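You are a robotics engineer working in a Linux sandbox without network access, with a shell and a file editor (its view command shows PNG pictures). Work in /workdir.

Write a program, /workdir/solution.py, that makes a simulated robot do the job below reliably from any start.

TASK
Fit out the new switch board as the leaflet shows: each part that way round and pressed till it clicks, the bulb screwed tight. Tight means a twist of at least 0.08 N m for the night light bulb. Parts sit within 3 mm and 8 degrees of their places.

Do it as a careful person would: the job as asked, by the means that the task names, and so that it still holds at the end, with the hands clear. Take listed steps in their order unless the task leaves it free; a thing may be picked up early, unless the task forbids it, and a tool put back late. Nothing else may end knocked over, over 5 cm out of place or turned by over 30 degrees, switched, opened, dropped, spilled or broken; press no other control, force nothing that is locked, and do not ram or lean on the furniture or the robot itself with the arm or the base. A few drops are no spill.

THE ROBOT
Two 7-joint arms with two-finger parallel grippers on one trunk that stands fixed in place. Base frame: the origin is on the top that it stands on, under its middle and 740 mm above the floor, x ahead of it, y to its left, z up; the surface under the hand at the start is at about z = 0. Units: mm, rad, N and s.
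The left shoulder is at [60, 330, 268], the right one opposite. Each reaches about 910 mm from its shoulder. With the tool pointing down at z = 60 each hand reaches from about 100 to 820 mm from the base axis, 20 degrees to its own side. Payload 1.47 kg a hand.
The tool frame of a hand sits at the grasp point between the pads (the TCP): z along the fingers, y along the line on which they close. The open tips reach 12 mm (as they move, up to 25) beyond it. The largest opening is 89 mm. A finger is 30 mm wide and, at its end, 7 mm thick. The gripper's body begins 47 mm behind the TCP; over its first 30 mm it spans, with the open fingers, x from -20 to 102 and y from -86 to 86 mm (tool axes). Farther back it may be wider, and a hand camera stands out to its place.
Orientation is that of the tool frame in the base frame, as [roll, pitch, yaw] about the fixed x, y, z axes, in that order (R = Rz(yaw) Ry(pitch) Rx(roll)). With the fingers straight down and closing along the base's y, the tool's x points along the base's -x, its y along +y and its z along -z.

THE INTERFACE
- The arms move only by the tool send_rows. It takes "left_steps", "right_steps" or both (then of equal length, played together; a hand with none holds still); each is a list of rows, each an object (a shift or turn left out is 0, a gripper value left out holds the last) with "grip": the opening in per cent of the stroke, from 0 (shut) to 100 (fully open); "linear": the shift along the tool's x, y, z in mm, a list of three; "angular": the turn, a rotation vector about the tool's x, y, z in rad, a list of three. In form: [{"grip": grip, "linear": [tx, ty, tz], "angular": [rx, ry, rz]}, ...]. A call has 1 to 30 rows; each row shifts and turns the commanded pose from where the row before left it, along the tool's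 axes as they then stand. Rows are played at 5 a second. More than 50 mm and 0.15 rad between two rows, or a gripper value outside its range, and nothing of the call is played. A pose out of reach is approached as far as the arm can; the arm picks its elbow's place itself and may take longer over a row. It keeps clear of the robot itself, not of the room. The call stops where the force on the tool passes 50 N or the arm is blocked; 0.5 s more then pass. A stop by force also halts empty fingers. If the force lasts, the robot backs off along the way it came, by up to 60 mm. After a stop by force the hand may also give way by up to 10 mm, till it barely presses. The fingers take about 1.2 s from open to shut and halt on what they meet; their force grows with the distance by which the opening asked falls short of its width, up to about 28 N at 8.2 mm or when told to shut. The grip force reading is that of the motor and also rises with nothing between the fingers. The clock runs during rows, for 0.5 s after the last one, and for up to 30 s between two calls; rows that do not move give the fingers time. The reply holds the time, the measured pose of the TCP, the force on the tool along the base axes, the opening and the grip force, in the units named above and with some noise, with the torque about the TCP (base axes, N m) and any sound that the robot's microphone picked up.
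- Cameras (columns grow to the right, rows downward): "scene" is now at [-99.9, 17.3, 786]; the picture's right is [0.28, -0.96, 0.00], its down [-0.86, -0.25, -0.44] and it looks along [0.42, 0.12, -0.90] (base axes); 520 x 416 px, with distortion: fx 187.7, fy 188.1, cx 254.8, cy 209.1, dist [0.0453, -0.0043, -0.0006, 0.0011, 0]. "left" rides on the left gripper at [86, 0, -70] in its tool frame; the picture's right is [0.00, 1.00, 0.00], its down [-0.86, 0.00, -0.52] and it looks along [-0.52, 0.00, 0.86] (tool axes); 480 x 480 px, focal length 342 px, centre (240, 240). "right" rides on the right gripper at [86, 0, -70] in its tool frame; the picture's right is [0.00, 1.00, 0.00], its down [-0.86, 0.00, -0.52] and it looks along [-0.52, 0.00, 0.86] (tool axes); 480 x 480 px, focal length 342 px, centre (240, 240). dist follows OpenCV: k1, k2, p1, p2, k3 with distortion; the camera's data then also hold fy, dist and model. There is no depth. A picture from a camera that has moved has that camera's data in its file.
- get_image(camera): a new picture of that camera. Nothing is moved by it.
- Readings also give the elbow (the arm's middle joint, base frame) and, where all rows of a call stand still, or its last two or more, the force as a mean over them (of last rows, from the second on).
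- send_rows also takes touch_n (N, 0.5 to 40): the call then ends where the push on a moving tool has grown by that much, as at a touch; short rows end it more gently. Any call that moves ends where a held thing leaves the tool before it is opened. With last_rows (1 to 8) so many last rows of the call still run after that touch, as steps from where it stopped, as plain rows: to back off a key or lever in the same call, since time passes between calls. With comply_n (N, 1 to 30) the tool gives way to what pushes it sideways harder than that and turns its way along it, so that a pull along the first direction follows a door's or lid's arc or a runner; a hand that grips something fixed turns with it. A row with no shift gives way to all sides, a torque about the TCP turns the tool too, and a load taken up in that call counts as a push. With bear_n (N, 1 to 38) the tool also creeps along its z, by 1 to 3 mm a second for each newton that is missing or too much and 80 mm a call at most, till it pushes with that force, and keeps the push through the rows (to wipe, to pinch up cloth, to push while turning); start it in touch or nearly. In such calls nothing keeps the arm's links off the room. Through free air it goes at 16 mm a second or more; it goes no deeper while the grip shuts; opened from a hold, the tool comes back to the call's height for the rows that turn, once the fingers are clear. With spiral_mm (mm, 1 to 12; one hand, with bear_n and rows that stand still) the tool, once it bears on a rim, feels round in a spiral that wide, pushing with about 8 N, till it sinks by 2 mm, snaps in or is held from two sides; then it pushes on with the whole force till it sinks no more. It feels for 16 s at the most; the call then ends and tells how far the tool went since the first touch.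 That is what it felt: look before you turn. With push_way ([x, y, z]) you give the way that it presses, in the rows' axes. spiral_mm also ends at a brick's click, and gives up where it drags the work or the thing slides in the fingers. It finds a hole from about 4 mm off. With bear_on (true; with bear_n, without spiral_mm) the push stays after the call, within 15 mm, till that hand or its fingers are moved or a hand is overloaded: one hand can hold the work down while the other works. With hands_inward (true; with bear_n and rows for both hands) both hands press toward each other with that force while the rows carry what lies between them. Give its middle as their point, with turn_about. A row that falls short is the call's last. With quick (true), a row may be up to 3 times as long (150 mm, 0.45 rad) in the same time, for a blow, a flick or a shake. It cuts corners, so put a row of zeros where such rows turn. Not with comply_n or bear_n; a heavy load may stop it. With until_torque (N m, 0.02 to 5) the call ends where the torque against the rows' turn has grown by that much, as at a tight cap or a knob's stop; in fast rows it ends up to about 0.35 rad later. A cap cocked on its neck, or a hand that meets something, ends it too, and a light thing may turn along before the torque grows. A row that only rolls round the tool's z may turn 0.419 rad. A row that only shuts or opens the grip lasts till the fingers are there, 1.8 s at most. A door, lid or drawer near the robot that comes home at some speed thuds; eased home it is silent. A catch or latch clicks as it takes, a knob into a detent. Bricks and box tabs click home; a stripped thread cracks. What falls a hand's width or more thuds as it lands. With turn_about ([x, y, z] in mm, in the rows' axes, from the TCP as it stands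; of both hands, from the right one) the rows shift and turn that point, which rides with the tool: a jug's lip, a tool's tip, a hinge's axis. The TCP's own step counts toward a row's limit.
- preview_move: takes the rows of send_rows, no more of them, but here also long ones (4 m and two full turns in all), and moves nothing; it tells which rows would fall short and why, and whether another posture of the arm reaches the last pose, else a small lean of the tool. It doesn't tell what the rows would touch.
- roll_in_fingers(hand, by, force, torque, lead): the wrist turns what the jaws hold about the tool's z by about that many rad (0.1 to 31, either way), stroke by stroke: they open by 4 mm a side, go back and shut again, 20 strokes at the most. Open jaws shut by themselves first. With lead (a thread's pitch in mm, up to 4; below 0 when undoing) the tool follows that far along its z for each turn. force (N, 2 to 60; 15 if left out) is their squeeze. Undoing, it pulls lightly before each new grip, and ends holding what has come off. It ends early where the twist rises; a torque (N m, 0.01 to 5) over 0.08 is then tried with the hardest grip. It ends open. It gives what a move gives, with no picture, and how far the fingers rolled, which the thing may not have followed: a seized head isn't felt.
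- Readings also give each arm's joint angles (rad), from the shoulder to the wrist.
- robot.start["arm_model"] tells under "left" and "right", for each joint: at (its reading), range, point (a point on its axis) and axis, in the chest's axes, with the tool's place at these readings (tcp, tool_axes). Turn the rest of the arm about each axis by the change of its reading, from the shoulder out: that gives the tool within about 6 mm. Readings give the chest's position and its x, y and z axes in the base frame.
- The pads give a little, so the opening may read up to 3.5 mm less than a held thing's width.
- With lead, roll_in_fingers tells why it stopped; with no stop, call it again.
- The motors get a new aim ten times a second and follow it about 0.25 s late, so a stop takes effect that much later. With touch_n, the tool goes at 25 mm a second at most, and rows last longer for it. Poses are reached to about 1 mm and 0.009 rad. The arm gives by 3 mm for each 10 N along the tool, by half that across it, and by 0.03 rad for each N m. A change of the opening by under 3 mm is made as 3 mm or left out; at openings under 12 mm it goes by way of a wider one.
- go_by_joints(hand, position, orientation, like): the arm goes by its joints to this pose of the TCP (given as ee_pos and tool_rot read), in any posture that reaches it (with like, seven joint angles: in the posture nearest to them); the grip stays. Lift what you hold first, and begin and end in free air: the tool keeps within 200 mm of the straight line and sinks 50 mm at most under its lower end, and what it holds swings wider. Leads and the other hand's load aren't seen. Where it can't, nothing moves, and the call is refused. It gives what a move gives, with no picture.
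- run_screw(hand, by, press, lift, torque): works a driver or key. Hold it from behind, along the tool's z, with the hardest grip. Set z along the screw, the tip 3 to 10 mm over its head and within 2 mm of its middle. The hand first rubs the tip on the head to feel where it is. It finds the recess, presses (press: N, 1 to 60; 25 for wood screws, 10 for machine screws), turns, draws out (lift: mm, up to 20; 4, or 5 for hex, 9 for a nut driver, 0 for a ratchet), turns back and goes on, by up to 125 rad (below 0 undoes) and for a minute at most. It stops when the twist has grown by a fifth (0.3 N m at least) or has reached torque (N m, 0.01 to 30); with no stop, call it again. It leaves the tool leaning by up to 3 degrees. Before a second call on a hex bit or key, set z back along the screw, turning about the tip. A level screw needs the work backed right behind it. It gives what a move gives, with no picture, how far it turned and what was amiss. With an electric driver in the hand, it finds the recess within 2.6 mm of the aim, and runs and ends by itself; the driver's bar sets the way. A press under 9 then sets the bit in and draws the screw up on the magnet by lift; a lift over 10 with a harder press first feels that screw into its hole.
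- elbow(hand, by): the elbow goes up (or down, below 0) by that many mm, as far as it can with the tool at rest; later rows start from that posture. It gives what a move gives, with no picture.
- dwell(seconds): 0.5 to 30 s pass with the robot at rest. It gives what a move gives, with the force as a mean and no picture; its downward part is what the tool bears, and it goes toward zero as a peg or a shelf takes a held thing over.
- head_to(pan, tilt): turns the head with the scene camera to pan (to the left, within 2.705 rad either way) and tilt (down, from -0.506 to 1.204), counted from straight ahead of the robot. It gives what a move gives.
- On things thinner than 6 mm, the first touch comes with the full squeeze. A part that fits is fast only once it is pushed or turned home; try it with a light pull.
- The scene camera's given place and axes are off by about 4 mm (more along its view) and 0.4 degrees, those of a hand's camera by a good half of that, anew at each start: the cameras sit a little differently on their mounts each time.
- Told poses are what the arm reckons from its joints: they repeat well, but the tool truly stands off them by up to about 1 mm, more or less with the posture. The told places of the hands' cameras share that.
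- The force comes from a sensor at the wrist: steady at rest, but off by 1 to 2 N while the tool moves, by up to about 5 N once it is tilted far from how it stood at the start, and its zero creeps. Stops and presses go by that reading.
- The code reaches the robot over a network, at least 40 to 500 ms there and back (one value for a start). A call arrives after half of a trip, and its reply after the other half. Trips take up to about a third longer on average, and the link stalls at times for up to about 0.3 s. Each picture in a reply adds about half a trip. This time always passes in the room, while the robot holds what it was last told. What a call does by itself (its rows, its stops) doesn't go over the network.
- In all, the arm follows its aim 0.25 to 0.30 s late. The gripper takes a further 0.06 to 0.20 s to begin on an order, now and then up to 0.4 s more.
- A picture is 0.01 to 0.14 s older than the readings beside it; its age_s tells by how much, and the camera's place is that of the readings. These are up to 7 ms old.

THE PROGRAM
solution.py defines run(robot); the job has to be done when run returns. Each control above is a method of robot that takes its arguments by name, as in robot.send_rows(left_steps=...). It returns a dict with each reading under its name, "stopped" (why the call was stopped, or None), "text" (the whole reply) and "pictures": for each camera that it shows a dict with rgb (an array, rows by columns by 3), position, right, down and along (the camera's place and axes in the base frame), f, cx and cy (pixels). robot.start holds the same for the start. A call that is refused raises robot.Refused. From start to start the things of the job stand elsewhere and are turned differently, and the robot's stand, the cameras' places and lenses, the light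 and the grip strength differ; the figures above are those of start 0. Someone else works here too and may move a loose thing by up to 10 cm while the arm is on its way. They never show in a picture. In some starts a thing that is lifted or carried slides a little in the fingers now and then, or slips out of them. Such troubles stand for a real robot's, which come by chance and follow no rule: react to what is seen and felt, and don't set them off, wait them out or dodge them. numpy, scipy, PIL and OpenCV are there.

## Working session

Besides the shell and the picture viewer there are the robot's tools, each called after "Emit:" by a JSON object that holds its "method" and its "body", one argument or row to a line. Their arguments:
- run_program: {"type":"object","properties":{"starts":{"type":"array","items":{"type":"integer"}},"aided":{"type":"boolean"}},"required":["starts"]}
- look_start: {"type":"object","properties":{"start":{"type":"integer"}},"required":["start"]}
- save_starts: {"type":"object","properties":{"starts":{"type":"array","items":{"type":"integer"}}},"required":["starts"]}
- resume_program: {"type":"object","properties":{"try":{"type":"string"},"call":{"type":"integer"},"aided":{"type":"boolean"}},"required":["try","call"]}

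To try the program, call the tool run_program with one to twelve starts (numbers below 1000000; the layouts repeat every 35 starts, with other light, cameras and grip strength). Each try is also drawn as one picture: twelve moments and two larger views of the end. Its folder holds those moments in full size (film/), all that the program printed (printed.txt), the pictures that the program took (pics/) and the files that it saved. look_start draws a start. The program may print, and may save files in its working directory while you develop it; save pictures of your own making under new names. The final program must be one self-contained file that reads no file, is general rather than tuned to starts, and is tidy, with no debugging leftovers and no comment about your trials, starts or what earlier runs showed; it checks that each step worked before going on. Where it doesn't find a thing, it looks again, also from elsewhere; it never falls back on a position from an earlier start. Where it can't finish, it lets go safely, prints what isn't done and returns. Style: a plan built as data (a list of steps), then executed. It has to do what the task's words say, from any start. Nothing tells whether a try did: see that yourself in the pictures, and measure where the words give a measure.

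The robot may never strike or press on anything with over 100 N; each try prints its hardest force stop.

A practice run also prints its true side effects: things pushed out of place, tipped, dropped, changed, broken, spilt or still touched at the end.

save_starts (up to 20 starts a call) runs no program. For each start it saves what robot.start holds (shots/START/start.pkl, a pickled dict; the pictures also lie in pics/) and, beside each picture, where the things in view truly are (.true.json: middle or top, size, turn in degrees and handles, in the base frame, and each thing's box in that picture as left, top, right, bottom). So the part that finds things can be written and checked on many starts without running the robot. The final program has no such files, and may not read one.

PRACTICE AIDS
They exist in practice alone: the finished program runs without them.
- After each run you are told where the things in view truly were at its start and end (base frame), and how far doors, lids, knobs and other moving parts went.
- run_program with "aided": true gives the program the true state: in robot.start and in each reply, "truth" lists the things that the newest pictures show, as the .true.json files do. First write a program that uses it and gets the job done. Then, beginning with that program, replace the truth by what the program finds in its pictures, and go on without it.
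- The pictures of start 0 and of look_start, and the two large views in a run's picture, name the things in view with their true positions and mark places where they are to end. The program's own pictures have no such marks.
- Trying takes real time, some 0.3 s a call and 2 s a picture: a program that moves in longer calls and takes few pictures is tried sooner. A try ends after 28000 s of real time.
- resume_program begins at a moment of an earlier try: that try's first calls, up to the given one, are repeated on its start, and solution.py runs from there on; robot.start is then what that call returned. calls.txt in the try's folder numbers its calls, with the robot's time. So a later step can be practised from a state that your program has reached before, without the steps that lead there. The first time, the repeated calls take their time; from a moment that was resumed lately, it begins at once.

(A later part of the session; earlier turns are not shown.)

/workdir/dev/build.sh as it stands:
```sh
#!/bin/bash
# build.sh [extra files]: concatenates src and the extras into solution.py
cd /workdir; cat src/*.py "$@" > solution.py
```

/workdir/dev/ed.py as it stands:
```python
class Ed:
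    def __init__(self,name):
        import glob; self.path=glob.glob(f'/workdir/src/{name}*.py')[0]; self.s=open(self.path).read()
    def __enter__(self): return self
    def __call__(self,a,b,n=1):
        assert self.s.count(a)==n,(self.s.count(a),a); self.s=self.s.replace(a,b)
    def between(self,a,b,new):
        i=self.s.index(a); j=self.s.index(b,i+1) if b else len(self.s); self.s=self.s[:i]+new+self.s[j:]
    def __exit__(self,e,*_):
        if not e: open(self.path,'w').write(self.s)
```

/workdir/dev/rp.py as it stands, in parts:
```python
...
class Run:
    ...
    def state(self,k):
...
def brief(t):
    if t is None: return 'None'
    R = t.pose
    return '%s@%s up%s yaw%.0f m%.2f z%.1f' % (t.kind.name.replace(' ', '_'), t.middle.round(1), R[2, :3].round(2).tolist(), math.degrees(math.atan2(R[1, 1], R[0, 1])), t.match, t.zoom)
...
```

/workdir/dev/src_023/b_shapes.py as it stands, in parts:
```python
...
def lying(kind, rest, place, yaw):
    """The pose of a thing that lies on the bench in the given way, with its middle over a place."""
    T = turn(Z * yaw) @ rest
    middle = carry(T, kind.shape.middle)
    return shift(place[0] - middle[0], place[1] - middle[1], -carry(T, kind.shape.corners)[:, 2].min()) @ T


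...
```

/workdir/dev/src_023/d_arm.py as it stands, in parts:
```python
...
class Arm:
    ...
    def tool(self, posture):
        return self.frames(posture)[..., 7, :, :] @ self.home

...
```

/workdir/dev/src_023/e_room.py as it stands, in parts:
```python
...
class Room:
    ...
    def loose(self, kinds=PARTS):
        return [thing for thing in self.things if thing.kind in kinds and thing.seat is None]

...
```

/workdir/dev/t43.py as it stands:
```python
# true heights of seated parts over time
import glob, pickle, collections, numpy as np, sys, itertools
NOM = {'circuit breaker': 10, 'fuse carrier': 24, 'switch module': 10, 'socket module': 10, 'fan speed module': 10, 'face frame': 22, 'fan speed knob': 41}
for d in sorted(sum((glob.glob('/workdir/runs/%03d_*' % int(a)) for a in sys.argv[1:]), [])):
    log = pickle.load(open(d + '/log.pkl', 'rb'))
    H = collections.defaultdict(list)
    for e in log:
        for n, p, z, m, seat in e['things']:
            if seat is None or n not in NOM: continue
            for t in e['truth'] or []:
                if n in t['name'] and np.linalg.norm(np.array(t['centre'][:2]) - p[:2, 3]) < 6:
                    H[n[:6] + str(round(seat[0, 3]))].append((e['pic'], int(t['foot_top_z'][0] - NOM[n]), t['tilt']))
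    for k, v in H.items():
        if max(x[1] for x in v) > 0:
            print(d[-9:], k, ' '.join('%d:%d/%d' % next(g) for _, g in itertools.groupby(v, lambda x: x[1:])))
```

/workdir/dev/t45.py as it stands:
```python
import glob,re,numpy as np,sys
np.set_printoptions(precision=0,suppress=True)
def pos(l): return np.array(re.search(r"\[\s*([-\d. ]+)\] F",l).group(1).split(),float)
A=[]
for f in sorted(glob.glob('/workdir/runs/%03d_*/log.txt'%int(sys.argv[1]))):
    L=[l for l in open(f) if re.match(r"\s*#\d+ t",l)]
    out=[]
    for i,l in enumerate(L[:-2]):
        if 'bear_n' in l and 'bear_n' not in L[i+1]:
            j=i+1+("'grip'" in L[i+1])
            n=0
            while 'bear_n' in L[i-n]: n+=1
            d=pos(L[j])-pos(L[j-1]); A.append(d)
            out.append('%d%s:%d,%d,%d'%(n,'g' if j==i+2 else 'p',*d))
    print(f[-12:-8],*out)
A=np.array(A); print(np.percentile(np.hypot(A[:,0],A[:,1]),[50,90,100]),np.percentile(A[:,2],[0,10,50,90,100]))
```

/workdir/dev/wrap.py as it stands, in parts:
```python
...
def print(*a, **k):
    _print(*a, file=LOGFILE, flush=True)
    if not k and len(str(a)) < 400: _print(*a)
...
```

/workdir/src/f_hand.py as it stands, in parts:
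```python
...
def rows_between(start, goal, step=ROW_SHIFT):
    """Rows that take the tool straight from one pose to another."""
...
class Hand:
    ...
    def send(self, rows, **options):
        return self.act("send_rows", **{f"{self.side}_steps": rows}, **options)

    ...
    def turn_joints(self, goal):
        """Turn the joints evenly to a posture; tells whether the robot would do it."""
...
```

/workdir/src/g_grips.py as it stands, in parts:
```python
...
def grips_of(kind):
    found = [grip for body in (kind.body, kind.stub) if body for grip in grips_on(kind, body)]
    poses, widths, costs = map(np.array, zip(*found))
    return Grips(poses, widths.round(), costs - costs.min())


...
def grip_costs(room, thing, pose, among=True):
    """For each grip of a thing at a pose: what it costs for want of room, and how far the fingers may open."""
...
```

Emit:
{"method": "resume_program", "body": {
  "try": "025_start2131",
  "call": 216,
  "aided": true
}}

```text
start 2131: the program ran to its end; ended at 619 s after 40 calls; force stops 0; side effects: none; picture: runs/033_start2131/film.png
truly, at the start (base frame, mm): small circuit breaker middle [423.0, 407.0, 17.0], turned 78.0 degrees; fuse carrier middle [459.0, 519.0, 10.0], turned -25.0 degrees; fuse carrier middle [378.0, 127.0, 16.0], turned -64.0 degrees; switch module middle [522.0, 236.0, 12.0], turned -58.0 degrees; switch module middle [613.0, 254.0, 12.0], turned -171.0 degrees; socket module middle [112.0, 52.0, 15.0], turned -71.0 degrees; fan speed module middle [98.0, -45.0, 21.0], turned -152.0 degrees; face frame middle [293.0, -35.0, 8.0], turned -147.0 degrees; fan speed knob middle [150.0, 189.0, 9.0], turned -175.0 degrees; night light bulb middle [659.0, 516.0,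 12.0], turned -98.0 degrees; parts block middle [587.0, 361.0, 12.0], turned -135.0 degrees; switch board leaflet middle [626.0, 51.0, 133.0], turned -134.0 degrees
truly, at the end (base frame, mm): small circuit breaker middle [426.0, 264.0, 34.0], turned -135.0 degrees; fuse carrier middle [355.0, 191.0, 41.0], turned -135.0 degrees; fuse carrier middle [388.0, 224.0, 41.0], turned -135.0 degrees; switch module middle [338.0, 288.0, 27.0], turned -135.0 degrees; switch module middle [367.0, 318.0, 31.0], turned -135.0 degrees; socket module middle [299.0, 250.0, 25.0], turned -135.0 degrees; fan speed module middle [98.0, -45.0, 21.0], turned -152.0 degrees; face frame middle [293.0, -35.0, 8.0], turned -147.0 degrees; fan speed knob middle [150.0, 189.0, 9.0], turned -175.0 degrees; night light bulb middle [659.0, 516.0, 12.0], turned -98.0 degrees; switch board leaflet middle [626.0, 51.0, 133.0], turned -134.0 degrees
grip [305.2, 243.5, 54.5] [0.1, 0.0, -0.1] None [([299.0, 250.0, 25.0], 1, [10.0, 40.0])]
move [302.7, 235.9, 93.3] [0.0, 0.1, -0.5] None [([299.0, 249.0, 25.0], 1, [10.0, 41.0])]
wait 5 [302.8, 236.3, 93.6] [-0.1, -0.2, -0.3] None [([299.0, 249.0, 25.0], 1, [10.0, 41.0])]
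wait 10 [302.8, 236.2, 93.5] [-0.3, 0.0, -0.5] None [([299.0, 249.0, 25.0], 1, [10.0, 41.0])]
wait 30 [302.8, 236.3, 93.6] [0.1, 0.2, -0.3] None [([299.0, 249.0, 25.0], 1, [10.0, 41.0])]
wait 30 [302.8, 236.3, 93.6] [0.2, 0.1, -0.3] None [([299.0, 249.0, 25.0], 1, [10.0, 41.0])]
grip [302.9, 236.2, 93.5] [-0.1, 0.2, -0.2] None [([299.0, 249.0, 25.0], 1, [10.0, 41.0])]
move [301.4, 247.7, 74.3] [-0.2, 0.0, -0.3] None [([299.0, 249.0, 25.0], 1, [10.0, 41.0])]
move [301.6, 248.0, 67.4] [-0.6, -0.3, 0.5] None [([299.0, 249.0, 25.0], 1, [10.0, 41.0])]
bear 8 [301.7, 248.2, 67.2] [-1.5, -2.0, 6.9] None [([299.0, 249.0, 25.0], 1, [10.0, 41.0])]
bear 15 [302.2, 248.5, 66.6] [-1.0, -2.7, 14.1] None [([299.0, 250.0, 25.0], 1, [10.0, 40.0])]
bear 24 [301.9, 248.6, 66.4] [-2.3, -2.4, 23.5] None [([299.0, 250.0, 25.0], 1, [10.0, 40.0])]
bear 32 [301.0, 249.0, 66.1] [0.1, 2.1, 28.8] None [([299.0, 250.0, 25.0], 1, [10.0, 40.0])]
bear 38 [300.8, 249.7, 65.4] [-1.8, 0.4, 36.9] None [([299.0, 250.0, 25.0], 1, [10.0, 40.0])]
bear 2 [299.0, 244.6, 65.4] [0.7, 2.7, 4.1] None [([299.0, 250.0, 25.0], 1, [10.0, 40.0])]
move [297.6, 242.1, 124.1] [-0.3, -0.1, -0.2] None [([299.0, 250.0, 25.0], 1, [10.0, 40.0])]
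grip [297.6, 242.4, 124.0] [-0.1, 0.1, -0.2] None [([299.0, 250.0, 25.0], 1, [10.0, 40.0])]
wait 10 [297.6, 242.4, 124.0] [0.0, 0.1, -0.2] None [([299.0, 250.0, 25.0], 1, [10.0, 40.0])]
wait 30 [297.6, 242.4, 124.0] [0.0, 0.0, -0.4] None [([299.0, 250.0, 25.0], 1, [10.0, 40.0])]
wait 30 [297.6, 242.4, 124.0] [-0.1, 0.1, -0.3] None [([299.0, 250.0, 25.0], 1, [10.0, 40.0])]
```

```bash
cd /workdir && cat > solution.py <<'EOF'
def run(robot):
    r = robot.start
    p = robot.get_image(camera='right')
    print(r['right_ee_pos'], r['right_force'], r['right_width'], [(t['centre'], t['tilt'], t['foot_top_z']) for t in p['truth'] if 'socket' in t['name']])
EOF
```

```text
(no output)
```

Emit:
{"method": "resume_program", "body": {
  "try": "025_start2131",
  "call": 218,
  "aided": true
}}

```text
start 2131: the program ran to its end; ended at 438 s after 1 calls; force stops 0; side effects: none; picture: runs/034_start2131/film.png
truly, at the start (base frame, mm): small circuit breaker middle [423.0, 407.0, 17.0], turned 78.0 degrees; fuse carrier middle [459.0, 519.0, 10.0], turned -25.0 degrees; fuse carrier middle [378.0, 127.0, 16.0], turned -64.0 degrees; switch module middle [522.0, 236.0, 12.0], turned -58.0 degrees; switch module middle [613.0, 254.0, 12.0], turned -171.0 degrees; socket module middle [112.0, 52.0, 15.0], turned -71.0 degrees; fan speed module middle [98.0, -45.0, 21.0], turned -152.0 degrees; face frame middle [293.0, -35.0, 8.0], turned -147.0 degrees; fan speed knob middle [150.0, 189.0, 9.0], turned -175.0 degrees; night light bulb middle [659.0, 516.0, 12.0], turned -98.0 degrees; parts block middle [587.0, 361.0, 12.0], turned -135.0 degrees; switch board leaflet middle [626.0, 51.0, 133.0], turned -134.0 degrees
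truly, at the end (base frame, mm): small circuit breaker middle [426.0, 264.0, 34.0], turned -135.0 degrees; fuse carrier middle [355.0, 191.0, 41.0], turned -135.0 degrees; fuse carrier middle [388.0, 224.0, 41.0], turned -135.0 degrees; switch module middle [338.0, 288.0, 27.0], turned -135.0 degrees; switch module middle [367.0, 318.0, 31.0], turned -135.0 degrees; socket module middle [299.0, 249.0, 26.0], turned -135.0 degrees; fan speed module middle [98.0, -45.0, 21.0], turned -152.0 degrees; face frame middle [293.0, -35.0, 8.0], turned -147.0 degrees; fan speed knob middle [150.0, 189.0, 9.0], turned -175.0 degrees; night light bulb middle [659.0, 516.0, 12.0], turned -98.0 degrees; parts block middle [587.0, 361.0, 12.0], turned -135.0 degrees; switch board leaflet middle [626.0, 51.0, 133.0], turned -134.0 degrees
[302.7, 236.6, 93.0] [-0.3, -0.1, -0.5] 54.0 [([299.0, 249.0, 26.0], 4, [10.0, 43.0])]
```

```bash
cd /workdir && cat > dev/exp6.py <<'EOF'
import numpy as np
from scipy.spatial.transform import Rotation
V = 1
def run(robot):
    S = {'r': robot.start}
    def show(r, tag):
        S['r'] = r
        p = robot.get_image(camera='right')
        print(tag, r['right_ee_pos'], r['right_force'], r.get('heard'), [(t['centre'], t['tilt'], t['foot_top_z']) for t in p['truth'] if 'socket' in t['name']])
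    def R(): return Rotation.from_euler('xyz', S['r']['right_tool_rot']).as_matrix()
    def bear(f, n, c): show(robot.send_rows(right_steps=[{}] * n, bear_n=f, comply_n=c, push_way=(-R()[2]).tolist()), 'bear %d' % f)
    def grip(g): show(robot.send_rows(right_steps=[{'grip': g}]), 'grip')
    def move(d, **k): show(robot.send_rows(right_steps=[{'linear': (np.array(d) @ R() / 3).tolist()}] * 3, **k), 'move')
    if V == 1:
        bear(2, 6, 1); bear(2, 6, 1); grip(60.8); move((0, 0, 62))
    else:
        grip(60.8); r = S['r']
        try: show(robot.go_by_joints(hand='right', position=r['right_ee_pos'], orientation=r['right_tool_rot'], like=r['right_joint angles']), 'joints')
        except robot.Refused as e: print(e)
        move((0, 0, 62))
EOF
cp dev/exp6.py solution.py
```

```text
(no output)
```

Emit:
{"method": "resume_program", "body": {
  "try": "025_start2131",
  "call": 216,
  "aided": true
}}

```text
start 2131: the program ran to its end; ended at 443 s after 8 calls; force stops 0; side effects: none; picture: runs/035_start2131/film.png
truly, at the start (base frame, mm): small circuit breaker middle [423.0, 407.0, 17.0], turned 78.0 degrees; fuse carrier middle [459.0, 519.0, 10.0], turned -25.0 degrees; fuse carrier middle [378.0, 127.0, 16.0], turned -64.0 degrees; switch module middle [522.0, 236.0, 12.0], turned -58.0 degrees; switch module middle [613.0, 254.0, 12.0], turned -171.0 degrees; socket module middle [112.0, 52.0, 15.0], turned -71.0 degrees; fan speed module middle [98.0, -45.0, 21.0], turned -152.0 degrees; face frame middle [293.0, -35.0, 8.0], turned -147.0 degrees; fan speed knob middle [150.0, 189.0, 9.0], turned -175.0 degrees; night light bulb middle [659.0, 516.0, 12.0], turned -98.0 degrees; parts block middle [587.0, 361.0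, 12.0], turned -135.0 degrees; switch board leaflet middle [626.0, 51.0, 133.0], turned -134.0 degrees
truly, at the end (base frame, mm): small circuit breaker middle [426.0, 264.0, 34.0], turned -135.0 degrees; fuse carrier middle [355.0, 191.0, 41.0], turned -135.0 degrees; fuse carrier middle [388.0, 224.0, 41.0], turned -135.0 degrees; switch module middle [338.0, 288.0, 27.0], turned -135.0 degrees; switch module middle [367.0, 318.0, 31.0], turned -135.0 degrees; socket module middle [299.0, 250.0, 25.0], turned -135.0 degrees; fan speed module middle [98.0, -45.0, 21.0], turned -152.0 degrees; face frame middle [293.0, -35.0, 8.0], turned -147.0 degrees; fan speed knob middle [150.0, 189.0, 9.0], turned -175.0 degrees; night light bulb middle [659.0, 516.0, 12.0], turned -98.0 degrees; parts block middle [587.0, 361.0, 12.0], turned -135.0 degrees; switch board leaflet middle [626.0, 51.0, 133.0], turned -134.0 degrees
bear 2 [305.0, 243.3, 54.6] [1.0, 2.7, 2.9] None [([299.0, 249.0, 25.0], 1, [10.0, 41.0])]
bear 2 [305.0, 243.4, 54.6] [0.7, 1.7, 2.3] None [([299.0, 250.0, 25.0], 0, [10.0, 40.0])]
grip [304.7, 242.1, 52.6] [-0.1, -0.3, -0.5] None [([299.0, 250.0, 25.0], 0, [10.0, 40.0])]
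move [304.3, 242.0, 115.4] [-0.1, -0.3, -0.5] None [([299.0, 250.0, 25.0], 0, [10.0, 40.0])]
```

```bash
cd /workdir && sed 's/^V = 1/V = 2/' dev/exp6.py > solution.py
```

```text
(no output)
```

Emit:
{"method": "resume_program", "body": {
  "try": "025_start2131",
  "call": 216,
  "aided": true
}}

```text
start 2131: the program ran to its end; ended at 440 s after 6 calls; force stops 0; side effects: none; picture: runs/036_start2131/film.png
truly, at the start (base frame, mm): small circuit breaker middle [423.0, 407.0, 17.0], turned 78.0 degrees; fuse carrier middle [459.0, 519.0, 10.0], turned -25.0 degrees; fuse carrier middle [378.0, 127.0, 16.0], turned -64.0 degrees; switch module middle [522.0, 236.0, 12.0], turned -58.0 degrees; switch module middle [613.0, 254.0, 12.0], turned -171.0 degrees; socket module middle [112.0, 52.0, 15.0], turned -71.0 degrees; fan speed module middle [98.0, -45.0, 21.0], turned -152.0 degrees; face frame middle [293.0, -35.0, 8.0], turned -147.0 degrees; fan speed knob middle [150.0, 189.0, 9.0], turned -175.0 degrees; night light bulb middle [659.0, 516.0, 12.0], turned -98.0 degrees; parts block middle [587.0, 361.0, 12.0], turned -135.0 degrees; switch board leaflet middle [626.0, 51.0, 133.0], turned -134.0 degrees
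truly, at the end (base frame, mm): small circuit breaker middle [426.0, 264.0, 34.0], turned -135.0 degrees; fuse carrier middle [355.0, 191.0, 41.0], turned -135.0 degrees; fuse carrier middle [388.0, 224.0, 41.0], turned -135.0 degrees; switch module middle [338.0, 288.0, 27.0], turned -135.0 degrees; switch module middle [367.0, 318.0, 31.0], turned -135.0 degrees; socket module middle [299.0, 250.0, 25.0], turned -135.0 degrees; fan speed module middle [98.0, -45.0, 21.0], turned -152.0 degrees; face frame middle [293.0, -35.0, 8.0], turned -147.0 degrees; fan speed knob middle [150.0, 189.0, 9.0], turned -175.0 degrees; night light bulb middle [659.0, 516.0, 12.0], turned -98.0 degrees; parts block middle [587.0, 361.0, 12.0], turned -135.0 degrees; switch board leaflet middle [626.0, 51.0, 133.0], turned -134.0 degrees
grip [305.2, 243.5, 54.5] [0.1, 0.0, -0.1] None [([299.0, 250.0, 25.0], 1, [10.0, 40.0])]
joints [305.2, 243.5, 54.5] [0.1, -0.1, -0.1] None [([299.0, 250.0, 25.0], 1, [10.0, 40.0])]
move [305.1, 242.9, 116.4] [0.0, -0.2, -0.4] None [([299.0, 250.0, 25.0], 1, [10.0, 40.0])]
```

```bash
cd /workdir/dev && cat > e_tmp.py <<'EOF'
from ed import Ed
with Ed('f_') as e:
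    e('''        self.dead_ends = [] ''', '''        self.pushing = False        # whether a push has left the motors' aim deep in the work
        self.dead_ends = [] ''')
    e('''        reply = self.send(rows_between(self.aim, goal, step), **options)
''', '''        self.relax()
        reply = self.send(rows_between(self.aim, goal, step), **options)
''')
    e('''        self.aim = self.pose
        return reply["text"]
''', '''        self.aim, self.pushing = self.pose, True
        return reply["text"]

    def relax(self):
        """After a push, aim at where the tool truly is, so that it will not swerve as it leaves."""
        if self.pushing:
            self.pushing = False
            self.turn_joints(self.posture, self.pose)
''')
    e('''    def turn_joints(self, goal):
        """Turn the joints evenly to a posture; tells whether the robot would do it."""
        pose = self.arm.tool(goal)
''', '''    def turn_joints(self, goal, pose=None):
        """Turn the joints evenly to a posture, which gives this pose; tells whether the robot would do it."""
        pose = self.arm.tool(goal) if pose is None else pose
''')
EOF
python3 e_tmp.py; cd ..; awk 'length>120{print FILENAME":"FNR": "length}' src/*.py; dev/build.sh dev/wrap.py; python3 -m py_compile solution.py
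```

```text
(no output)
```

Emit:
{"method": "run_program", "body": {
  "starts": [2133,2131,3183,2130],
  "aided": true
}}

```text
start 2133: the program ran to its end; ended at 1086 s after 553 calls; force stops 0; side effects: none; picture: runs/037_start2133/film.png
truly, at the start (base frame, mm): small circuit breaker middle [209.0, -74.0, 17.0], turned 131.0 degrees; fuse carrier middle [99.0, 146.0, 10.0], turned -130.0 degrees; fuse carrier middle [336.0, 80.0, 10.0], turned -93.0 degrees; switch module middle [121.0, -201.0, 12.0], turned 40.0 degrees; switch module middle [13.0, -119.0, 12.0], turned -168.0 degrees; socket module middle [188.0, -258.0, 15.0], turned -47.0 degrees; fan speed module middle [281.0, -271.0, 21.0], turned -86.0 degrees; face frame middle [643.0, -301.0, 8.0], turned -42.0 degrees; fan speed knob middle [506.0, -334.0, 9.0], turned -144.0 degrees; night light bulb middle [323.0, -118.0, 38.0], turned 170.0 degrees; switch board leaflet middle [629.0, -11.0, 133.0], turned -53.0 degrees; parts block middle [240.0, 57.0, 12.0], turned -45.0 degrees
truly, at the end (base frame, mm): small circuit breaker middle [337.0, -104.0, 34.0], turned -45.0 degrees; fuse carrier middle [377.0, -143.0, 41.0], turned -45.0 degrees; fuse carrier middle [410.0, -176.0, 41.0], turned -45.0 degrees; switch module middle [312.0, -192.0, 27.0], turned -46.0 degrees; switch module middle [283.0, -163.0, 28.0], turned -45.0 degrees; socket module middle [351.0, -231.0, 25.0], turned -45.0 degrees; fan speed module middle [398.0, -278.0, 31.0], turned -45.0 degrees; face frame middle [343.0, -223.0, 30.0], turned -45.0 degrees; fan speed knob middle [398.0, -278.0, 49.0], turned -43.0 degrees; night light bulb middle [455.0, -221.0, 54.0], turned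 165.0 degrees; parts block middle [240.0, 57.0, 12.0], turned -45.0 degrees; switch board leaflet middle [629.0, -11.0, 133.0], turned -53.0 degrees
fit the circuit breaker: the circuit breaker met something over its seat
fit the circuit breaker: the circuit breaker met something over its seat
fit the left switch module: the fingers did not close squarely on the switch module
fit the left switch module: the right arm was stopped: stopped (right hand): the held thing left the tool; the commanded pose is now the measured one
backing off: the switch module has slipped out of the fingers
fit the face frame: the face frame has slipped out of the fingers
The switch board is fitted out.

start 2131: the program ran to its end; ended at 825 s after 400 calls; force stops 0; side effects: none; picture: runs/037_start2131/film.png
truly, at the start (base frame, mm): small circuit breaker middle [423.0, 407.0, 17.0], turned 78.0 degrees; fuse carrier middle [459.0, 519.0, 10.0], turned -25.0 degrees; fuse carrier middle [378.0, 127.0, 16.0], turned -64.0 degrees; switch module middle [522.0, 236.0, 12.0], turned -58.0 degrees; switch module middle [613.0, 254.0, 12.0], turned -171.0 degrees; socket module middle [112.0, 52.0, 15.0], turned -71.0 degrees; fan speed module middle [98.0, -45.0, 21.0], turned -152.0 degrees; face frame middle [293.0, -35.0, 8.0], turned -147.0 degrees; fan speed knob middle [150.0, 189.0, 9.0], turned -175.0 degrees; night light bulb middle [659.0, 516.0, 12.0], turned -98.0 degrees; parts block middle [587.0, 361.0, 12.0], turned -135.0 degrees; switch board leaflet middle [626.0, 51.0, 133.0], turned -134.0 degrees
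truly, at the end (base frame, mm): small circuit breaker middle [426.0, 264.0, 34.0], turned -135.0 degrees; fuse carrier middle [355.0, 191.0, 41.0], turned -135.0 degrees; fuse carrier middle [388.0, 224.0, 41.0], turned -135.0 degrees; switch module middle [367.0, 318.0, 28.0], turned -135.0 degrees; switch module middle [338.0, 288.0, 28.0], turned -135.0 degrees; socket module middle [299.0, 250.0, 25.0], turned 45.0 degrees; fan speed module middle [252.0, 203.0, 31.0], turned -135.0 degrees; face frame middle [308.0, 258.0, 30.0], turned -135.0 degrees; fan speed knob middle [252.0, 203.0, 49.0], turned -134.0 degrees; night light bulb middle [309.0, 146.0, 54.0], turned -74.0 degrees; parts block middle [587.0, 361.0, 12.0], turned -135.0 degrees; switch board leaflet middle [626.0, 51.0, 133.0], turned -134.0 degrees
fit the face frame: the left arm was stopped: stopped (left hand): the held thing left the tool; the commanded pose is now the measured one
backing off: the face frame has slipped out of the fingers
The switch board is fitted out.

start 3183: the program ran to its end; ended at 984 s after 433 calls; force stops 0; side effects: none; picture: runs/037_start3183/film.png
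truly, at the start (base frame, mm): small circuit breaker middle [209.0, -74.0, 17.0], turned 131.0 degrees; fuse carrier middle [99.0, 146.0, 10.0], turned -130.0 degrees; fuse carrier middle [336.0, 80.0, 10.0], turned -93.0 degrees; switch module middle [121.0, -201.0, 12.0], turned 40.0 degrees; switch module middle [13.0, -119.0, 12.0], turned -168.0 degrees; socket module middle [188.0, -258.0, 15.0], turned -47.0 degrees; fan speed module middle [281.0, -271.0, 21.0], turned -86.0 degrees; face frame middle [643.0, -301.0, 8.0], turned -42.0 degrees; fan speed knob middle [506.0, -334.0, 9.0], turned -144.0 degrees; night light bulb middle [323.0, -118.0, 38.0], turned 170.0 degrees; switch board leaflet middle [629.0, -11.0, 133.0], turned -53.0 degrees; parts block middle [240.0, 57.0, 12.0], turned -45.0 degrees
truly, at the end (base frame, mm): small circuit breaker middle [337.0, -104.0, 34.0], turned -45.0 degrees; fuse carrier middle [410.0, -176.0, 41.0], turned -45.0 degrees; fuse carrier middle [377.0, -143.0, 41.0], turned -45.0 degrees; switch module middle [283.0, -163.0, 27.0], turned -45.0 degrees; switch module middle [313.0, -192.0, 27.0], turned -45.0 degrees; socket module middle [351.0, -231.0, 25.0], turned -45.0 degrees; fan speed module middle [398.0, -278.0, 31.0], turned -45.0 degrees; face frame middle [343.0, -223.0, 30.0], turned -45.0 degrees; fan speed knob middle [398.0, -278.0, 49.0], turned -43.0 degrees; night light bulb middle [455.0, -221.0, 54.0], turned -177.0 degrees; parts block middle [240.0, 57.0, 12.0], turned -45.0 degrees; switch board leaflet middle [629.0, -11.0, 133.0], turned -53.0 degrees
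fit the circuit breaker: the circuit breaker met something over its seat
The switch board is fitted out.

start 2130: the program ran to its end; ended at 781 s after 407 calls; force stops 0; side effects: none; picture: runs/037_start2130/film.png
truly, at the start (base frame, mm): small circuit breaker middle [215.0, -265.0, 17.0], turned 27.0 degrees; fuse carrier middle [163.0, 160.0, 10.0], turned 114.0 degrees; fuse carrier middle [342.0, -92.0, 27.0], turned -84.0 degrees; switch module middle [308.0, -358.0, 12.0], turned -102.0 degrees; switch module middle [52.0, -97.0, 12.0], turned -80.0 degrees; socket module middle [602.0, -276.0, 15.0], turned 65.0 degrees; fan speed module middle [529.0, -115.0, 21.0], turned 136.0 degrees; face frame middle [621.0, -454.0, 8.0], turned -102.0 degrees; fan speed knob middle [602.0, -179.0, 9.0], turned -64.0 degrees; night light bulb middle [34.0, 79.0, 12.0], turned -162.0 degrees; switch board leaflet middle [632.0, 7.0, 133.0], turned -49.0 degrees; parts block middle [240.0, 57.0, 12.0], turned -45.0 degrees
truly, at the end (base frame, mm): small circuit breaker middle [337.0, -104.0, 34.0], turned -45.0 degrees; fuse carrier middle [410.0, -176.0, 42.0], turned -45.0 degrees; fuse carrier middle [377.0, -143.0, 41.0], turned 135.0 degrees; switch module middle [283.0, -163.0, 28.0], turned -45.0 degrees; switch module middle [313.0, -192.0, 27.0], turned -45.0 degrees; socket module middle [351.0, -231.0, 25.0], turned -45.0 degrees; fan speed module middle [398.0, -278.0, 31.0], turned -45.0 degrees; face frame middle [343.0, -223.0, 30.0], turned -45.0 degrees; fan speed knob middle [398.0, -278.0, 49.0], turned -43.0 degrees; night light bulb middle [455.0, -221.0, 54.0], turned -52.0 degrees; parts block middle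 [240.0, 57.0, 12.0], turned -45.0 degrees; switch board leaflet middle [632.0, 7.0, 133.0], turned -49.0 degrees
fit the face frame: the right arm was stopped: stopped (right hand): the held thing left the tool; the commanded pose is now the measured one
backing off: the face frame has slipped out of the fingers
The switch board is fitted out.
```

```bash
cd /workdir && for s in 2133 3183; do echo == $s; sed '/===== fit the left fuse/q' runs/037_start$s/log.txt | grep -n "bulb\|=====\|met some" | cut -c1-150 | tr -s ' '; done; cd dev; sed -i "s/j=i+1+(\"'grip'\" in L\[i+1\])/j=i+2+(\"'grip'\" in L[i+1])/; s/j==i+2/j==i+3/" t45.py; python3 t45.py 37; python3 t43.py 37
```

```text
== 2133
1:===== find the board and the leaflet
29: + night_light_bulb@[ 321.3 -123.9 50. ] up[0.0, 0.0, 1.0] yaw97 m0.88 z0.8
30:===== find the parts
57:===== fit the circuit breaker
63: - night_light_bulb@[ 321.1 -119.8 50. ] up[0.0, 0.0, 1.0] yaw97 m0.37 z1.4
66: + night_light_bulb@[ 321. -116.8 38. ] up[0.0, 0.0, 1.0] yaw105 m0.89 z1.2
68: >inspect night_light_bulb@[ 321. -116.8 38. ] up[0.0, 0.0, 1.0] yaw105 m0.89 z1.2
72: identify 120 night_light_bulb@[ 322.9 -117.7 38. ] up[0.0, 0.0, 1.0] yaw104 m0.88 z1.7 -14 night_light_bulb@[ 321. -120.7 22. ] up[1.0, 0.0
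76: identify 230 night_light_bulb@[ 323.3 -117.7 38. ] up[0.0, 0.0, 1.0] yaw102 m0.86 z1.7 -24 night_light_bulb@[ 325.3 -119.6 34. ] up[1.0, 0.0
77: <inspect night_light_bulb@[ 323.3 -117.7 38. ] up[0.0, 0.0, 1.0] yaw102 m0.86 z1.7 
78: >set_aside night_light_bulb@[ 323.3 -117.7 38. ] up[0.0, 0.0, 1.0] yaw102 m0.86 z1.7
80: >shove night_light_bulb@[ 323.3 -117.7 38. ] up[0.0, 0.0, 1.0] yaw102 m0.86 z1.7
118:fit the circuit breaker: the circuit breaker met something over its seat
170:fit the circuit breaker: the circuit breaker met something over its seat
188: - night_light_bulb@[288.7 -87.6 38. ] up[0.0, 0.0, 1.0] yaw102 m0.86 z1.7
190: + night_light_bulb@[293.7 -95. 34. ] up[1.0, 0.0, -0.03] yaw50 m0.71 z1.2
202: >inspect night_light_bulb@[298.5 -98.7 34. ] up[1.0, 0.0, -0.03] yaw47 m0.55 z1.6
206: identify 117 night_light_bulb@[299.3 -99.1 34. ] up[1.0, 0.0, -0.03] yaw49 m0.68 z1.8 91 night_light_bulb@[292.1 -92.6 38. ] up[0.0, 0.0, 1.0
210: identify 244 night_light_bulb@[298.9 -99. 33.2] up[0.99, -0.05, 0.16] yaw49 m0.77 z1.8 104 night_light_bulb@[301.8 -96.2 22. ] up[1.0, 0.0, 
211: <inspect night_light_bulb@[298.9 -99. 33.2] up[0.99, -0.05, 0.16] yaw49 m0.77 z1.8 
212: >set_aside night_light_bulb@[298.9 -99. 33.2] up[0.99, -0.05, 0.16] yaw49 m0.77 z1.8
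214: >pick night_light_bulb@[298.9 -99. 33.2] up[0.99, -0.05, 0.16] yaw49 m0.77 z1.8
217: refit night light bulb e0.61 c0.94 s1.00
218: <confirm night_light_bulb@[299.2 -99.2 32.4] up[0.94, -0.01, 0.34] yaw51 m0.77 z1.8
311:===== fit the left fuse carrier
== 3183
1:===== find the board and the leaflet
28: + night_light_bulb@[ 322.3 -118.5 38. ] up[0.0, 0.0, 1.0] yaw95 m0.90 z0.7
30:===== find the parts
58:===== fit the circuit breaker
65: >inspect night_light_bulb@[ 322.9 -117. 38. ] up[0.0, 0.0, 1.0] yaw93 m0.85 z1.2
69: identify 109 night_light_bulb@[ 323.4 -117.9 38. ] up[0.0, 0.0, 1.0] yaw88 m0.84 z1.7 -21 night_light_bulb@[ 320.6 -120.2 22. ] up[1.0, 0.0,
73: identify 216 night_light_bulb@[ 323.4 -117.9 38. ] up[0.0, 0.0, 1.0] yaw88 m0.83 z1.7 29 night_light_bulb@[ 325. -115.6 22. ] up[1.0, 0.0, 
74: <inspect night_light_bulb@[ 323.4 -117.9 38. ] up[0.0, 0.0, 1.0] yaw88 m0.83 z1.7 
75: >set_aside night_light_bulb@[ 323.4 -117.9 38. ] up[0.0, 0.0, 1.0] yaw88 m0.83 z1.7
77: >shove night_light_bulb@[ 323.4 -117.9 38. ] up[0.0, 0.0, 1.0] yaw88 m0.83 z1.7
113:fit the circuit breaker: the circuit breaker met something over its seat
131: - night_light_bulb@[296.6 -80.9 38. ] up[0.0, 0.0, 1.0] yaw88 m0.83 z1.7
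133: + night_light_bulb@[ 304.3 -107.1 22. ] up[1.0, 0.0, -0.03] yaw14 m0.58 z1.1
140: - night_light_bulb@[ 304.3 -107.1 22. ] up[1.0, 0.0, -0.03] yaw14 m0.58 z1.1
147: + night_light_bulb@[315.3 -97.6 22. ] up[1.0, 0.0, -0.03] yaw37 m0.77 z0.6
149: >inspect night_light_bulb@[315.3 -97.6 22. ] up[1.0, 0.0, -0.03] yaw37 m0.77 z0.6
153: identify 74 night_light_bulb@[313.5 -98.9 22. ] up[1.0, 0.0, -0.03] yaw-155 m0.55 z1.8 64 night_light_bulb@[305.8 -93.2 38. ] up[0.0, 0.0, 1.
157: identify 319 night_light_bulb@[ 312.7 -102.3 34. ] up[1.0, 0.0, -0.03] yaw37 m0.83 z2.0 89 night_light_bulb@[315.6 -98. 22. ] up[1.0, 0.0, 
158: <inspect night_light_bulb@[ 312.7 -102.3 34. ] up[1.0, 0.0, -0.03] yaw37 m0.83 z2.0 
159: >set_aside night_light_bulb@[ 312.7 -102.3 34. ] up[1.0, 0.0, -0.03] yaw37 m0.83 z2.0
161: >pick night_light_bulb@[ 312.7 -102.3 34. ] up[1.0, 0.0, -0.03] yaw37 m0.83 z2.0
164: refit night light bulb e0.80 c0.92 s1.00
165: <confirm night_light_bulb@[ 312.9 -102.5 33.3] up[1.0, 0.04, -0.03] yaw37 m0.83 z2.0
229:===== fit the left fuse carrier
2130 5g:0,0,61 4g:0,0,61 4g:0,0,62 5g:0,0,62 4g:0,0,62 4g:0,0,62 5g:0,0,62 5g:-1,0,62 3g:0,0,62 2p:0,0,61 2g:0,0,63
2131 3g:0,0,62 4g:0,0,62 4g:0,0,61 5g:0,0,61 5g:0,0,62 5g:0,0,62 4g:0,0,62 4g:0,0,62 3g:0,0,61 2p:0,0,62 2g:0,-1,62
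2133 2p:0,0,62 4g:0,0,62 4g:0,0,62 4g:0,0,62 5g:0,0,62 2p:0,0,62 4g:0,0,62 5g:0,0,62 5g:0,0,62 5g:0,0,61 3g:0,0,62 2p:0,0,62 2g:0,0,63
3183 2p:0,0,61 4g:0,0,62 4g:0,0,62 4g:0,0,61 6g:0,0,61 2p:0,0,62 4g:0,0,62 4g:0,0,61 5g:0,0,62 5g:0,0,62 3g:0,0,62 3p:0,0,61 2g:0,0,62
[0. 1. 1.] [61. 62. 62. 63. 64.]
start2130 fan sp78 62:0/0 79:1/0 80:0/0
start2131 fan sp78 55:0/0 71:1/0 72:0/0
start2133 switch-85 76:3/7 77:0/1
start2133 fan sp78 97:0/0 113:1/0 114:0/0
start3183 switch-85 59:3/5 60:0/0
start3183 fan sp78 75:0/0 86:1/0 87:0/0
```

```bash
cd /workdir && cat src/g_grips.py; cat dev/t29.py; sed -n 72,80p runs/037_start2133/log.txt | cut -c1-100
```

```text
# ---------------------------------------------------------------------------- grips

STEEPEST_LEAN = math.radians(66)
HOVER = 62.0                    # how high the hand stops over its aim
SHOVE = 45.0                    # how far a part is pushed out of a tight place
EASY = 15.0                     # a move that costs more is made only for want of a better one
KNOB_FALL = 9.0                 # the knob is too small to be turned over and set right down on the bench
ROUND_FLATS = 14                # a ribbed round part rolls in the fingers unless it is gripped on a flat
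PLAYS = (7.0, 4.0, 2.2)         # how far each open finger may stand off a part


@dataclass
class Grips:
    """The ways to grip a kind of part: the tool's poses in the part's frame."""
    poses: np.ndarray
    widths: np.ndarray
    costs: np.ndarray


def grips_on(kind, body):
    """The grips on one place of a part: the tool's pose, the width between the pads, and the cost."""
    width, length, low, high = body
    size = np.array([width, length, high - low])
    flats = ROUND_FLATS if kind.is_round else 4
    ways = [(heading(np.pi / 2 + 2 * np.pi * k / flats), Z) for k in range(flats)]
    if kind is not FUSE and body is kind.body:
        ways += [(Z, X), (-Z, X)]
    for across, up in ways:
        beside, centre = np.cross(up, across), Z * (low + high) / 2
        span, breadth, height = abs(np.array([across, beside, up])) @ size
        if kind.is_round:
            span, breadth, height = width, 6.0, 6.0 if across[2] else height
        if across[2]:
            span, centre = 2 * kind.shape.half[2], kind.shape.middle
        if span > STROKE - 10:
            continue
        face = centre + along(-beside * breadth / 2, beside * breadth / 2, 2)[0][:, None]
        face = (face + along(-up * height / 2, up * height / 2, 1.5)[0]).reshape(-1, 3)
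        wider = kind.shape.edge[abs((kind.shape.edge - centre) @ across) > span / 2 + 1]
        for tips in tip_poses(axes(across, -up, centre), breadth, 15 if kind.is_round or across[2] else 7.5):
            covered = between_pads(tips, face, -1)
            share = covered.mean() * max(1, breadth * height / 700)
            least = 0.55 + 0.4 * abs(across[2]) if kind.is_round else 0.14
            if share > least and not between_pads(tips, wider, 2).any():
                off_centre = abs((face[covered].mean(0) - centre) @ beside)
                cost = 3 * (1 - min(share, 0.8)) + 0.05 * off_centre + 0.02 * abs((tips[:3, 3] - centre) @ tips[:3, 0])
                yield tips @ shift(z=-tip_reach(span)), span, cost + 3 * abs(across[2]) + 4 * (body is kind.stub)


def tip_poses(square, breadth, step):
    """Poses of the finger tips near the one that comes squarely to the middle of a face of this breadth."""
    if breadth > STROKE:
        return [square @ shift(aside, 0, 4 - abs(lean) * PAD_WIDTH / 2) @ turn(Y * lean)
                for lean in np.radians((-15, -7.5, 0, 7.5, 15)) for aside in (0, -20, 20, -45, 45, -75, 75)]
    return [square @ turn(Y * lean) @ shift(aside, 0, depth) for lean in np.radians(np.arange(-180, 180, step))
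            for aside in (0, -4, 4, -8, 8) for depth in (-9, -7, -5, -2, 1, 4, 8)]


def between_pads(tips, points, grow):
    """Which points lie between the pads, grown by so much, if the finger tips are at this pose."""
    local = carry(inverse(tips), points)
    return (abs(local[:, 0]) < PAD_WIDTH / 2 + grow) & (local[:, 2] < grow)


@functools.lru_cache(None)
def grips_of(kind):
    found = [grip for body in (kind.body, kind.stub) if body for grip in grips_on(kind, body)]
    poses, widths, costs = map(np.array, zip(*found))
    return Grips(poses, widths.round(), costs - costs.min())


def tightness(room, tools, balls, thing):
    """For each pose of the tool, the cost of how near its balls come to anything but this thing."""
    doubt = 1.2 + 0.035 * np.minimum(np.linalg.norm(balls[:, [0, 2]] - (0, 20), axis=1), 150)
    return crowding((room.gaps(carry_balls(tools, balls), [thing]) / doubt).min(1) - 1, 2.5)


def grip_costs(room, thing, pose, among=True):
    """For each grip of a thing at a pose: what it costs for want of room, and how far the fingers may open."""
    grips = grips_of(thing.kind)
    tools = pose @ grips.poses
    lean = np.arccos(np.clip(-tools[:, 2, 2], -1, 1))
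    costs, openings = np.full(len(tools), math.inf), grips.widths.copy()
    for width, play in itertools.product(np.unique(grips.widths), PLAYS):
        which = np.flatnonzero(among & (lean < STEEPEST_LEAN) & (grips.widths == width) & (costs > 3 / play))
        shut = hand_balls(width)
        balls = np.vstack([hand_balls(width + 2 * play), shut[shut[:, 3] == PAD_THICKNESS / 2]])
        cost = tightness(room, tools[which], balls, thing) + 3 / play
        better = cost < costs[which]
        costs[which[better]], openings[which[better]] = cost[better], width + 2 * play
    return costs + lean + 0.5 * lean ** 2, openings


@dataclass
class End:
    """One end of a move: the thing's pose, the fingers' opening, and the posture that hovers over it."""
    pose: np.ndarray
    opening: float
    hover: np.ndarray


@dataclass
class Move:
    cost: float
    hand: Hand
    grip: np.ndarray
    width: float
    source: End
    target: End


def plan_move(room, hands, thing, source, goals):
    """The best way, if any, to carry a thing from a pose to one of the goals in one grip, rather by the first hand."""
    grips, options, best = grips_of(thing.kind), [], None
    at_source, openings = grip_costs(room, thing, source)
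    at_source += grips.costs
    among = at_source < min(np.sort(at_source)[min(4000 // len(goals), len(at_source) - 1)], 100)
    for goal in goals:
        at_goal, goal_openings = grip_costs(room, thing, goal, among)
        costs = at_source + at_goal
        while np.isfinite(costs.min()):
            k = costs.argmin()
            options.append((costs[k], k, goal, goal_openings[k]))
            costs[np.sum(grips.poses[:, :3, :3] * grips.poses[k, :3, :3], (1, 2)) > 2.94] = math.inf
    for cost, k, goal, goal_opening in sorted(options, key=lambda option: option[0])[:40]:
        here, there = source @ grips.poses[k], goal @ grips.poses[k]
        for hand, reluctance in zip(hands, (0.0, 1.5)):
            if best and cost + reluctance + 1.0 > best.cost:
                continue
            first_cost, first = hand.reach([shift(z=HOVER) @ here, here])
            if np.isfinite(first_cost):
                second_cost, second = hand.reach([shift(z=HOVER) @ there, there], goal_opening, first)
                total = cost + reluctance + first_cost + second_cost
                if total < (best.cost if best else math.inf):
                    best = Move(total, hand, grips.poses[k], grips.widths[k],
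                                End(source, openings[k], first), End(goal, goal_opening, second))
    return best


def ways_aside(room, hands, thing):
    """Moves that lay a thing on a free spot, the right way up if it will stand so; the handiest come first."""
    kind, spots = thing.kind, room.spots()
    space = np.minimum(room.space(spots), room.inset(spots) - 30) - kind.shape.radius
    above = np.column_stack([spots + 200 * Z, np.zeros(len(spots))])
    columns = np.vstack([hand.arm.link_balls[hand.arm.link == 0] for hand in hands])
    headroom = np.minimum(room.space(above[:, :3]), ball_gaps(above, columns))
    cost = crowding(space - 15, 80) + 2 * crowding(headroom, 220) + np.linalg.norm(spots - thing.middle, axis=1) / 900
    cost += np.min([hand.awkwardness(spots) + hand.awkwardness(room.board.middle) for hand in hands], 0)
    rests = [UPRIGHT] * (kind not in (FUSE, BULB)) + [kind.rests[0], ON_SIDE, ON_END]
    rests += [rest for rest in kind.odd_rests if rest[2, :3] @ thing.pose[2, :3] > 0.99]
    for _ in range(4):
        spot = spots[cost.argmin()]
        cost[np.linalg.norm(spots - spot, axis=1) < 150] = math.inf
        for rest in rests:
            fall = shift(z=KNOB_FALL * (kind is KNOB and rest[2, :3] @ thing.pose[2, :3] < 0.7))
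            goals = [fall @ lying(kind, rest, spot, yaw) for yaw in np.radians(np.arange(0, 360, 60))]
            for _ in range(4):
                move = plan_move(room, hands, thing, thing.pose, goals)
                if move is None:
                    break
                yield move
                goals = [goal for goal in goals if goal is not move.target.pose]


@dataclass
class Shove:
    """A stroke of the shut fingers that moves a thing, from behind it or bearing on its top."""
    first: np.ndarray
    last: np.ndarray
    on_top: bool


def shoves(room, thing, way):
    """The shoves that move a thing along a direction, each after its cost."""
    balls, side, back = hand_balls(0), np.cross(Z, way), inverse(thing.pose)
    leans = [0 * Z] + [slope * toward for slope in (0.25, 0.6, 1.2) for toward in (way, -way, side, -side)]
    contacts = [(way, aside * side, False) for aside in (0, -11, 11)] + [(side, 0 * Z, False), (side, -10 * way, True)]
    for (closing, offset, on_top), sign, lean in itertools.product(contacts, (1, -1), leans):
        first = axes(sign * closing, lean - Z, thing.middle + offset) @ shift(z=-tip_reach(0))
        first[2, 3] += thing.bottom + 5 - (carry(first, balls[:, :3])[:, 2] - balls[:, 3]).min()
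        outward, room_wanted = (Z, 0) if on_top else (-way, 3)
        while (thing.kind.shape.distance(carry(back @ first, balls[:, :3])) - balls[:, 3]).min() < room_wanted:
            first[:3, 3] += (1 + room_wanted) * outward
        track = np.array([shift(*way * distance) @ first for distance in np.linspace(0, SHOVE, 4)])
        cost = tightness(room, track, balls, thing).max() + 2 * np.linalg.norm(lean) + 0.1 * abs(offset @ side)
        yield cost + 1.5 * (closing is side and not on_top), Shove(first, track[-1], on_top)


def plan_shove(room, hands, thing):
    """A good way, not always the same, to get a thing into the open: the hand, its hovering posture, the shove."""
    def space(*offsets):
        return min(room.space(points + offset, [thing]).min() for offset in offsets)

    points, options = carry(thing.pose, thing.kind.shape.edge[::3]), []
    for way in map(heading, np.radians(np.arange(0, 360, 30) + CHANCE.uniform(0, 30))):
        end = way * SHOVE
        if space(0.2 * end, 0.5 * end, end) > min(space(0), 3) - 1.5 and room.inset(thing.middle + end) > 40:
            gain = (min(space(end, end + 50 * Z, end + 100 * Z), 40) + min(space(0.5 * end), 40)) / 10
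            options += [(cost - gain + CHANCE.uniform(0, 2), shove) for cost, shove in shoves(room, thing, way)]
    best = (math.inf,)
    for cost, shove in sorted(options, key=lambda option: option[0])[:40]:
        for hand in hands:
            if cost + 2 < best[0]:
                effort, hover = hand.reach([shove.first @ shift(z=-HOVER), shove.first, shove.last], 0)
                best = cheapest([best, (cost + effort, hand, hover, shove)])
    if len(best) == 1:
        raise Trouble(f"there is no room to get at the {thing.kind.name}")
    return best[1:]


from rp import *
for a in sys.argv[1:]:
    n,k,name=a.split(':'); f,v=Run(n).state(int(k)); room=f.room
    th=min([t for t in room.loose() if name in t.kind.name],key=lambda t:math.dist(v.pixels(t.middle),(240,200))); print(brief(th)); t0=time.time()
    G=grips_of(th.kind); print(len(G.poses),'grips %.1fs'%(time.time()-t0)); c=grip_costs(room,th,th.pose)[0]; print({w:np.isfinite(c[G.widths==w]).sum() for w in np.unique(G.widths)})
    f.pick=lambda t,m:print('pick',m.hand.side,m.cost,m.width,m.source.opening,(t.pose@m.grip)[:3,2],m.target.pose[2,:3]); f.put_down=lambda e:0; t0=time.time(); print(f.set_aside(th),time.time()-t0)
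    for i in range(3):
      t0=time.time()
      try: h,hov,s=plan_shove(room,f.hands,th); print('shove',h.side,s.on_top,s.first[:3,3],(s.last-s.first)[:3,3],s.first[:3,1],s.first[:3,2],time.time()-t0)
      except Trouble as e: print(e)
   identify 120 night_light_bulb@[ 322.9 -117.7   38. ] up[0.0, 0.0, 1.0] yaw104 m0.88 z1.7 -14 nigh
   >look_at [ 322.9 -117.7   38. ]
     #26 t61 r go_b   [ 314.8 -117.5  136.1] F [0. 0. 0.] w 88.8   
     #27 pic15 right cpu0
   identify 230 night_light_bulb@[ 323.3 -117.7   38. ] up[0.0, 0.0, 1.0] yaw102 m0.86 z1.7 -24 nigh
 <inspect night_light_bulb@[ 323.3 -117.7   38. ] up[0.0, 0.0, 1.0] yaw102 m0.86 z1.7 
 >set_aside night_light_bulb@[ 323.3 -117.7   38. ] up[0.0, 0.0, 1.0] yaw102 m0.86 z1.7
 <set_aside False 
 >shove night_light_bulb@[ 323.3 -117.7   38. ] up[0.0, 0.0, 1.0] yaw102 m0.86 z1.7
```

```bash
cd /workdir/dev && cat > t46.py <<'EOF'
from rp import *
f,v=Run('37.2133').state(15); room=f.room
th=room.loose([BULB])[0]; G=grips_of(BULB); print(brief(th),len(G.poses))
c=grip_costs(room,th,th.pose)[0]+G.costs
goal=lying(BULB,BULB.rests[0],(450,-480),0); d=grip_costs(room,th,goal)[0]
lean=np.degrees(np.arccos(-G.poses[:,2,2])).round()
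print('limit',np.sort(c)[4000//6])
for l in np.unique(lean):
    m=lean==l; print(l,m.sum(),np.isfinite(c[m]).sum(),c[m].min().round(1),np.isfinite(d[m]).sum(),np.isfinite((c+d)[m]).sum())
EOF
python3 t46.py
```

```text
night_light_bulb@[ 322.9 -117.7   38. ] up[0.0, 0.0, 1.0] yaw104 m0.88 z1.7 4562
limit 1.569914709740413
0.0 140 140 0.4 0 0
15.0 280 280 0.7 0 0
30.0 280 280 1.1 2 2
45.0 280 230 1.5 3 2
60.0 280 122 2.0 6 1
75.0 336 0 inf 20 0
90.0 776 0 inf 82 0
105.0 336 0 inf 16 0
120.0 300 0 inf 8 0
135.0 340 0 inf 6 0
150.0 420 0 inf 4 0
165.0 500 0 inf 0 0
180.0 294 0 inf 0 0
```

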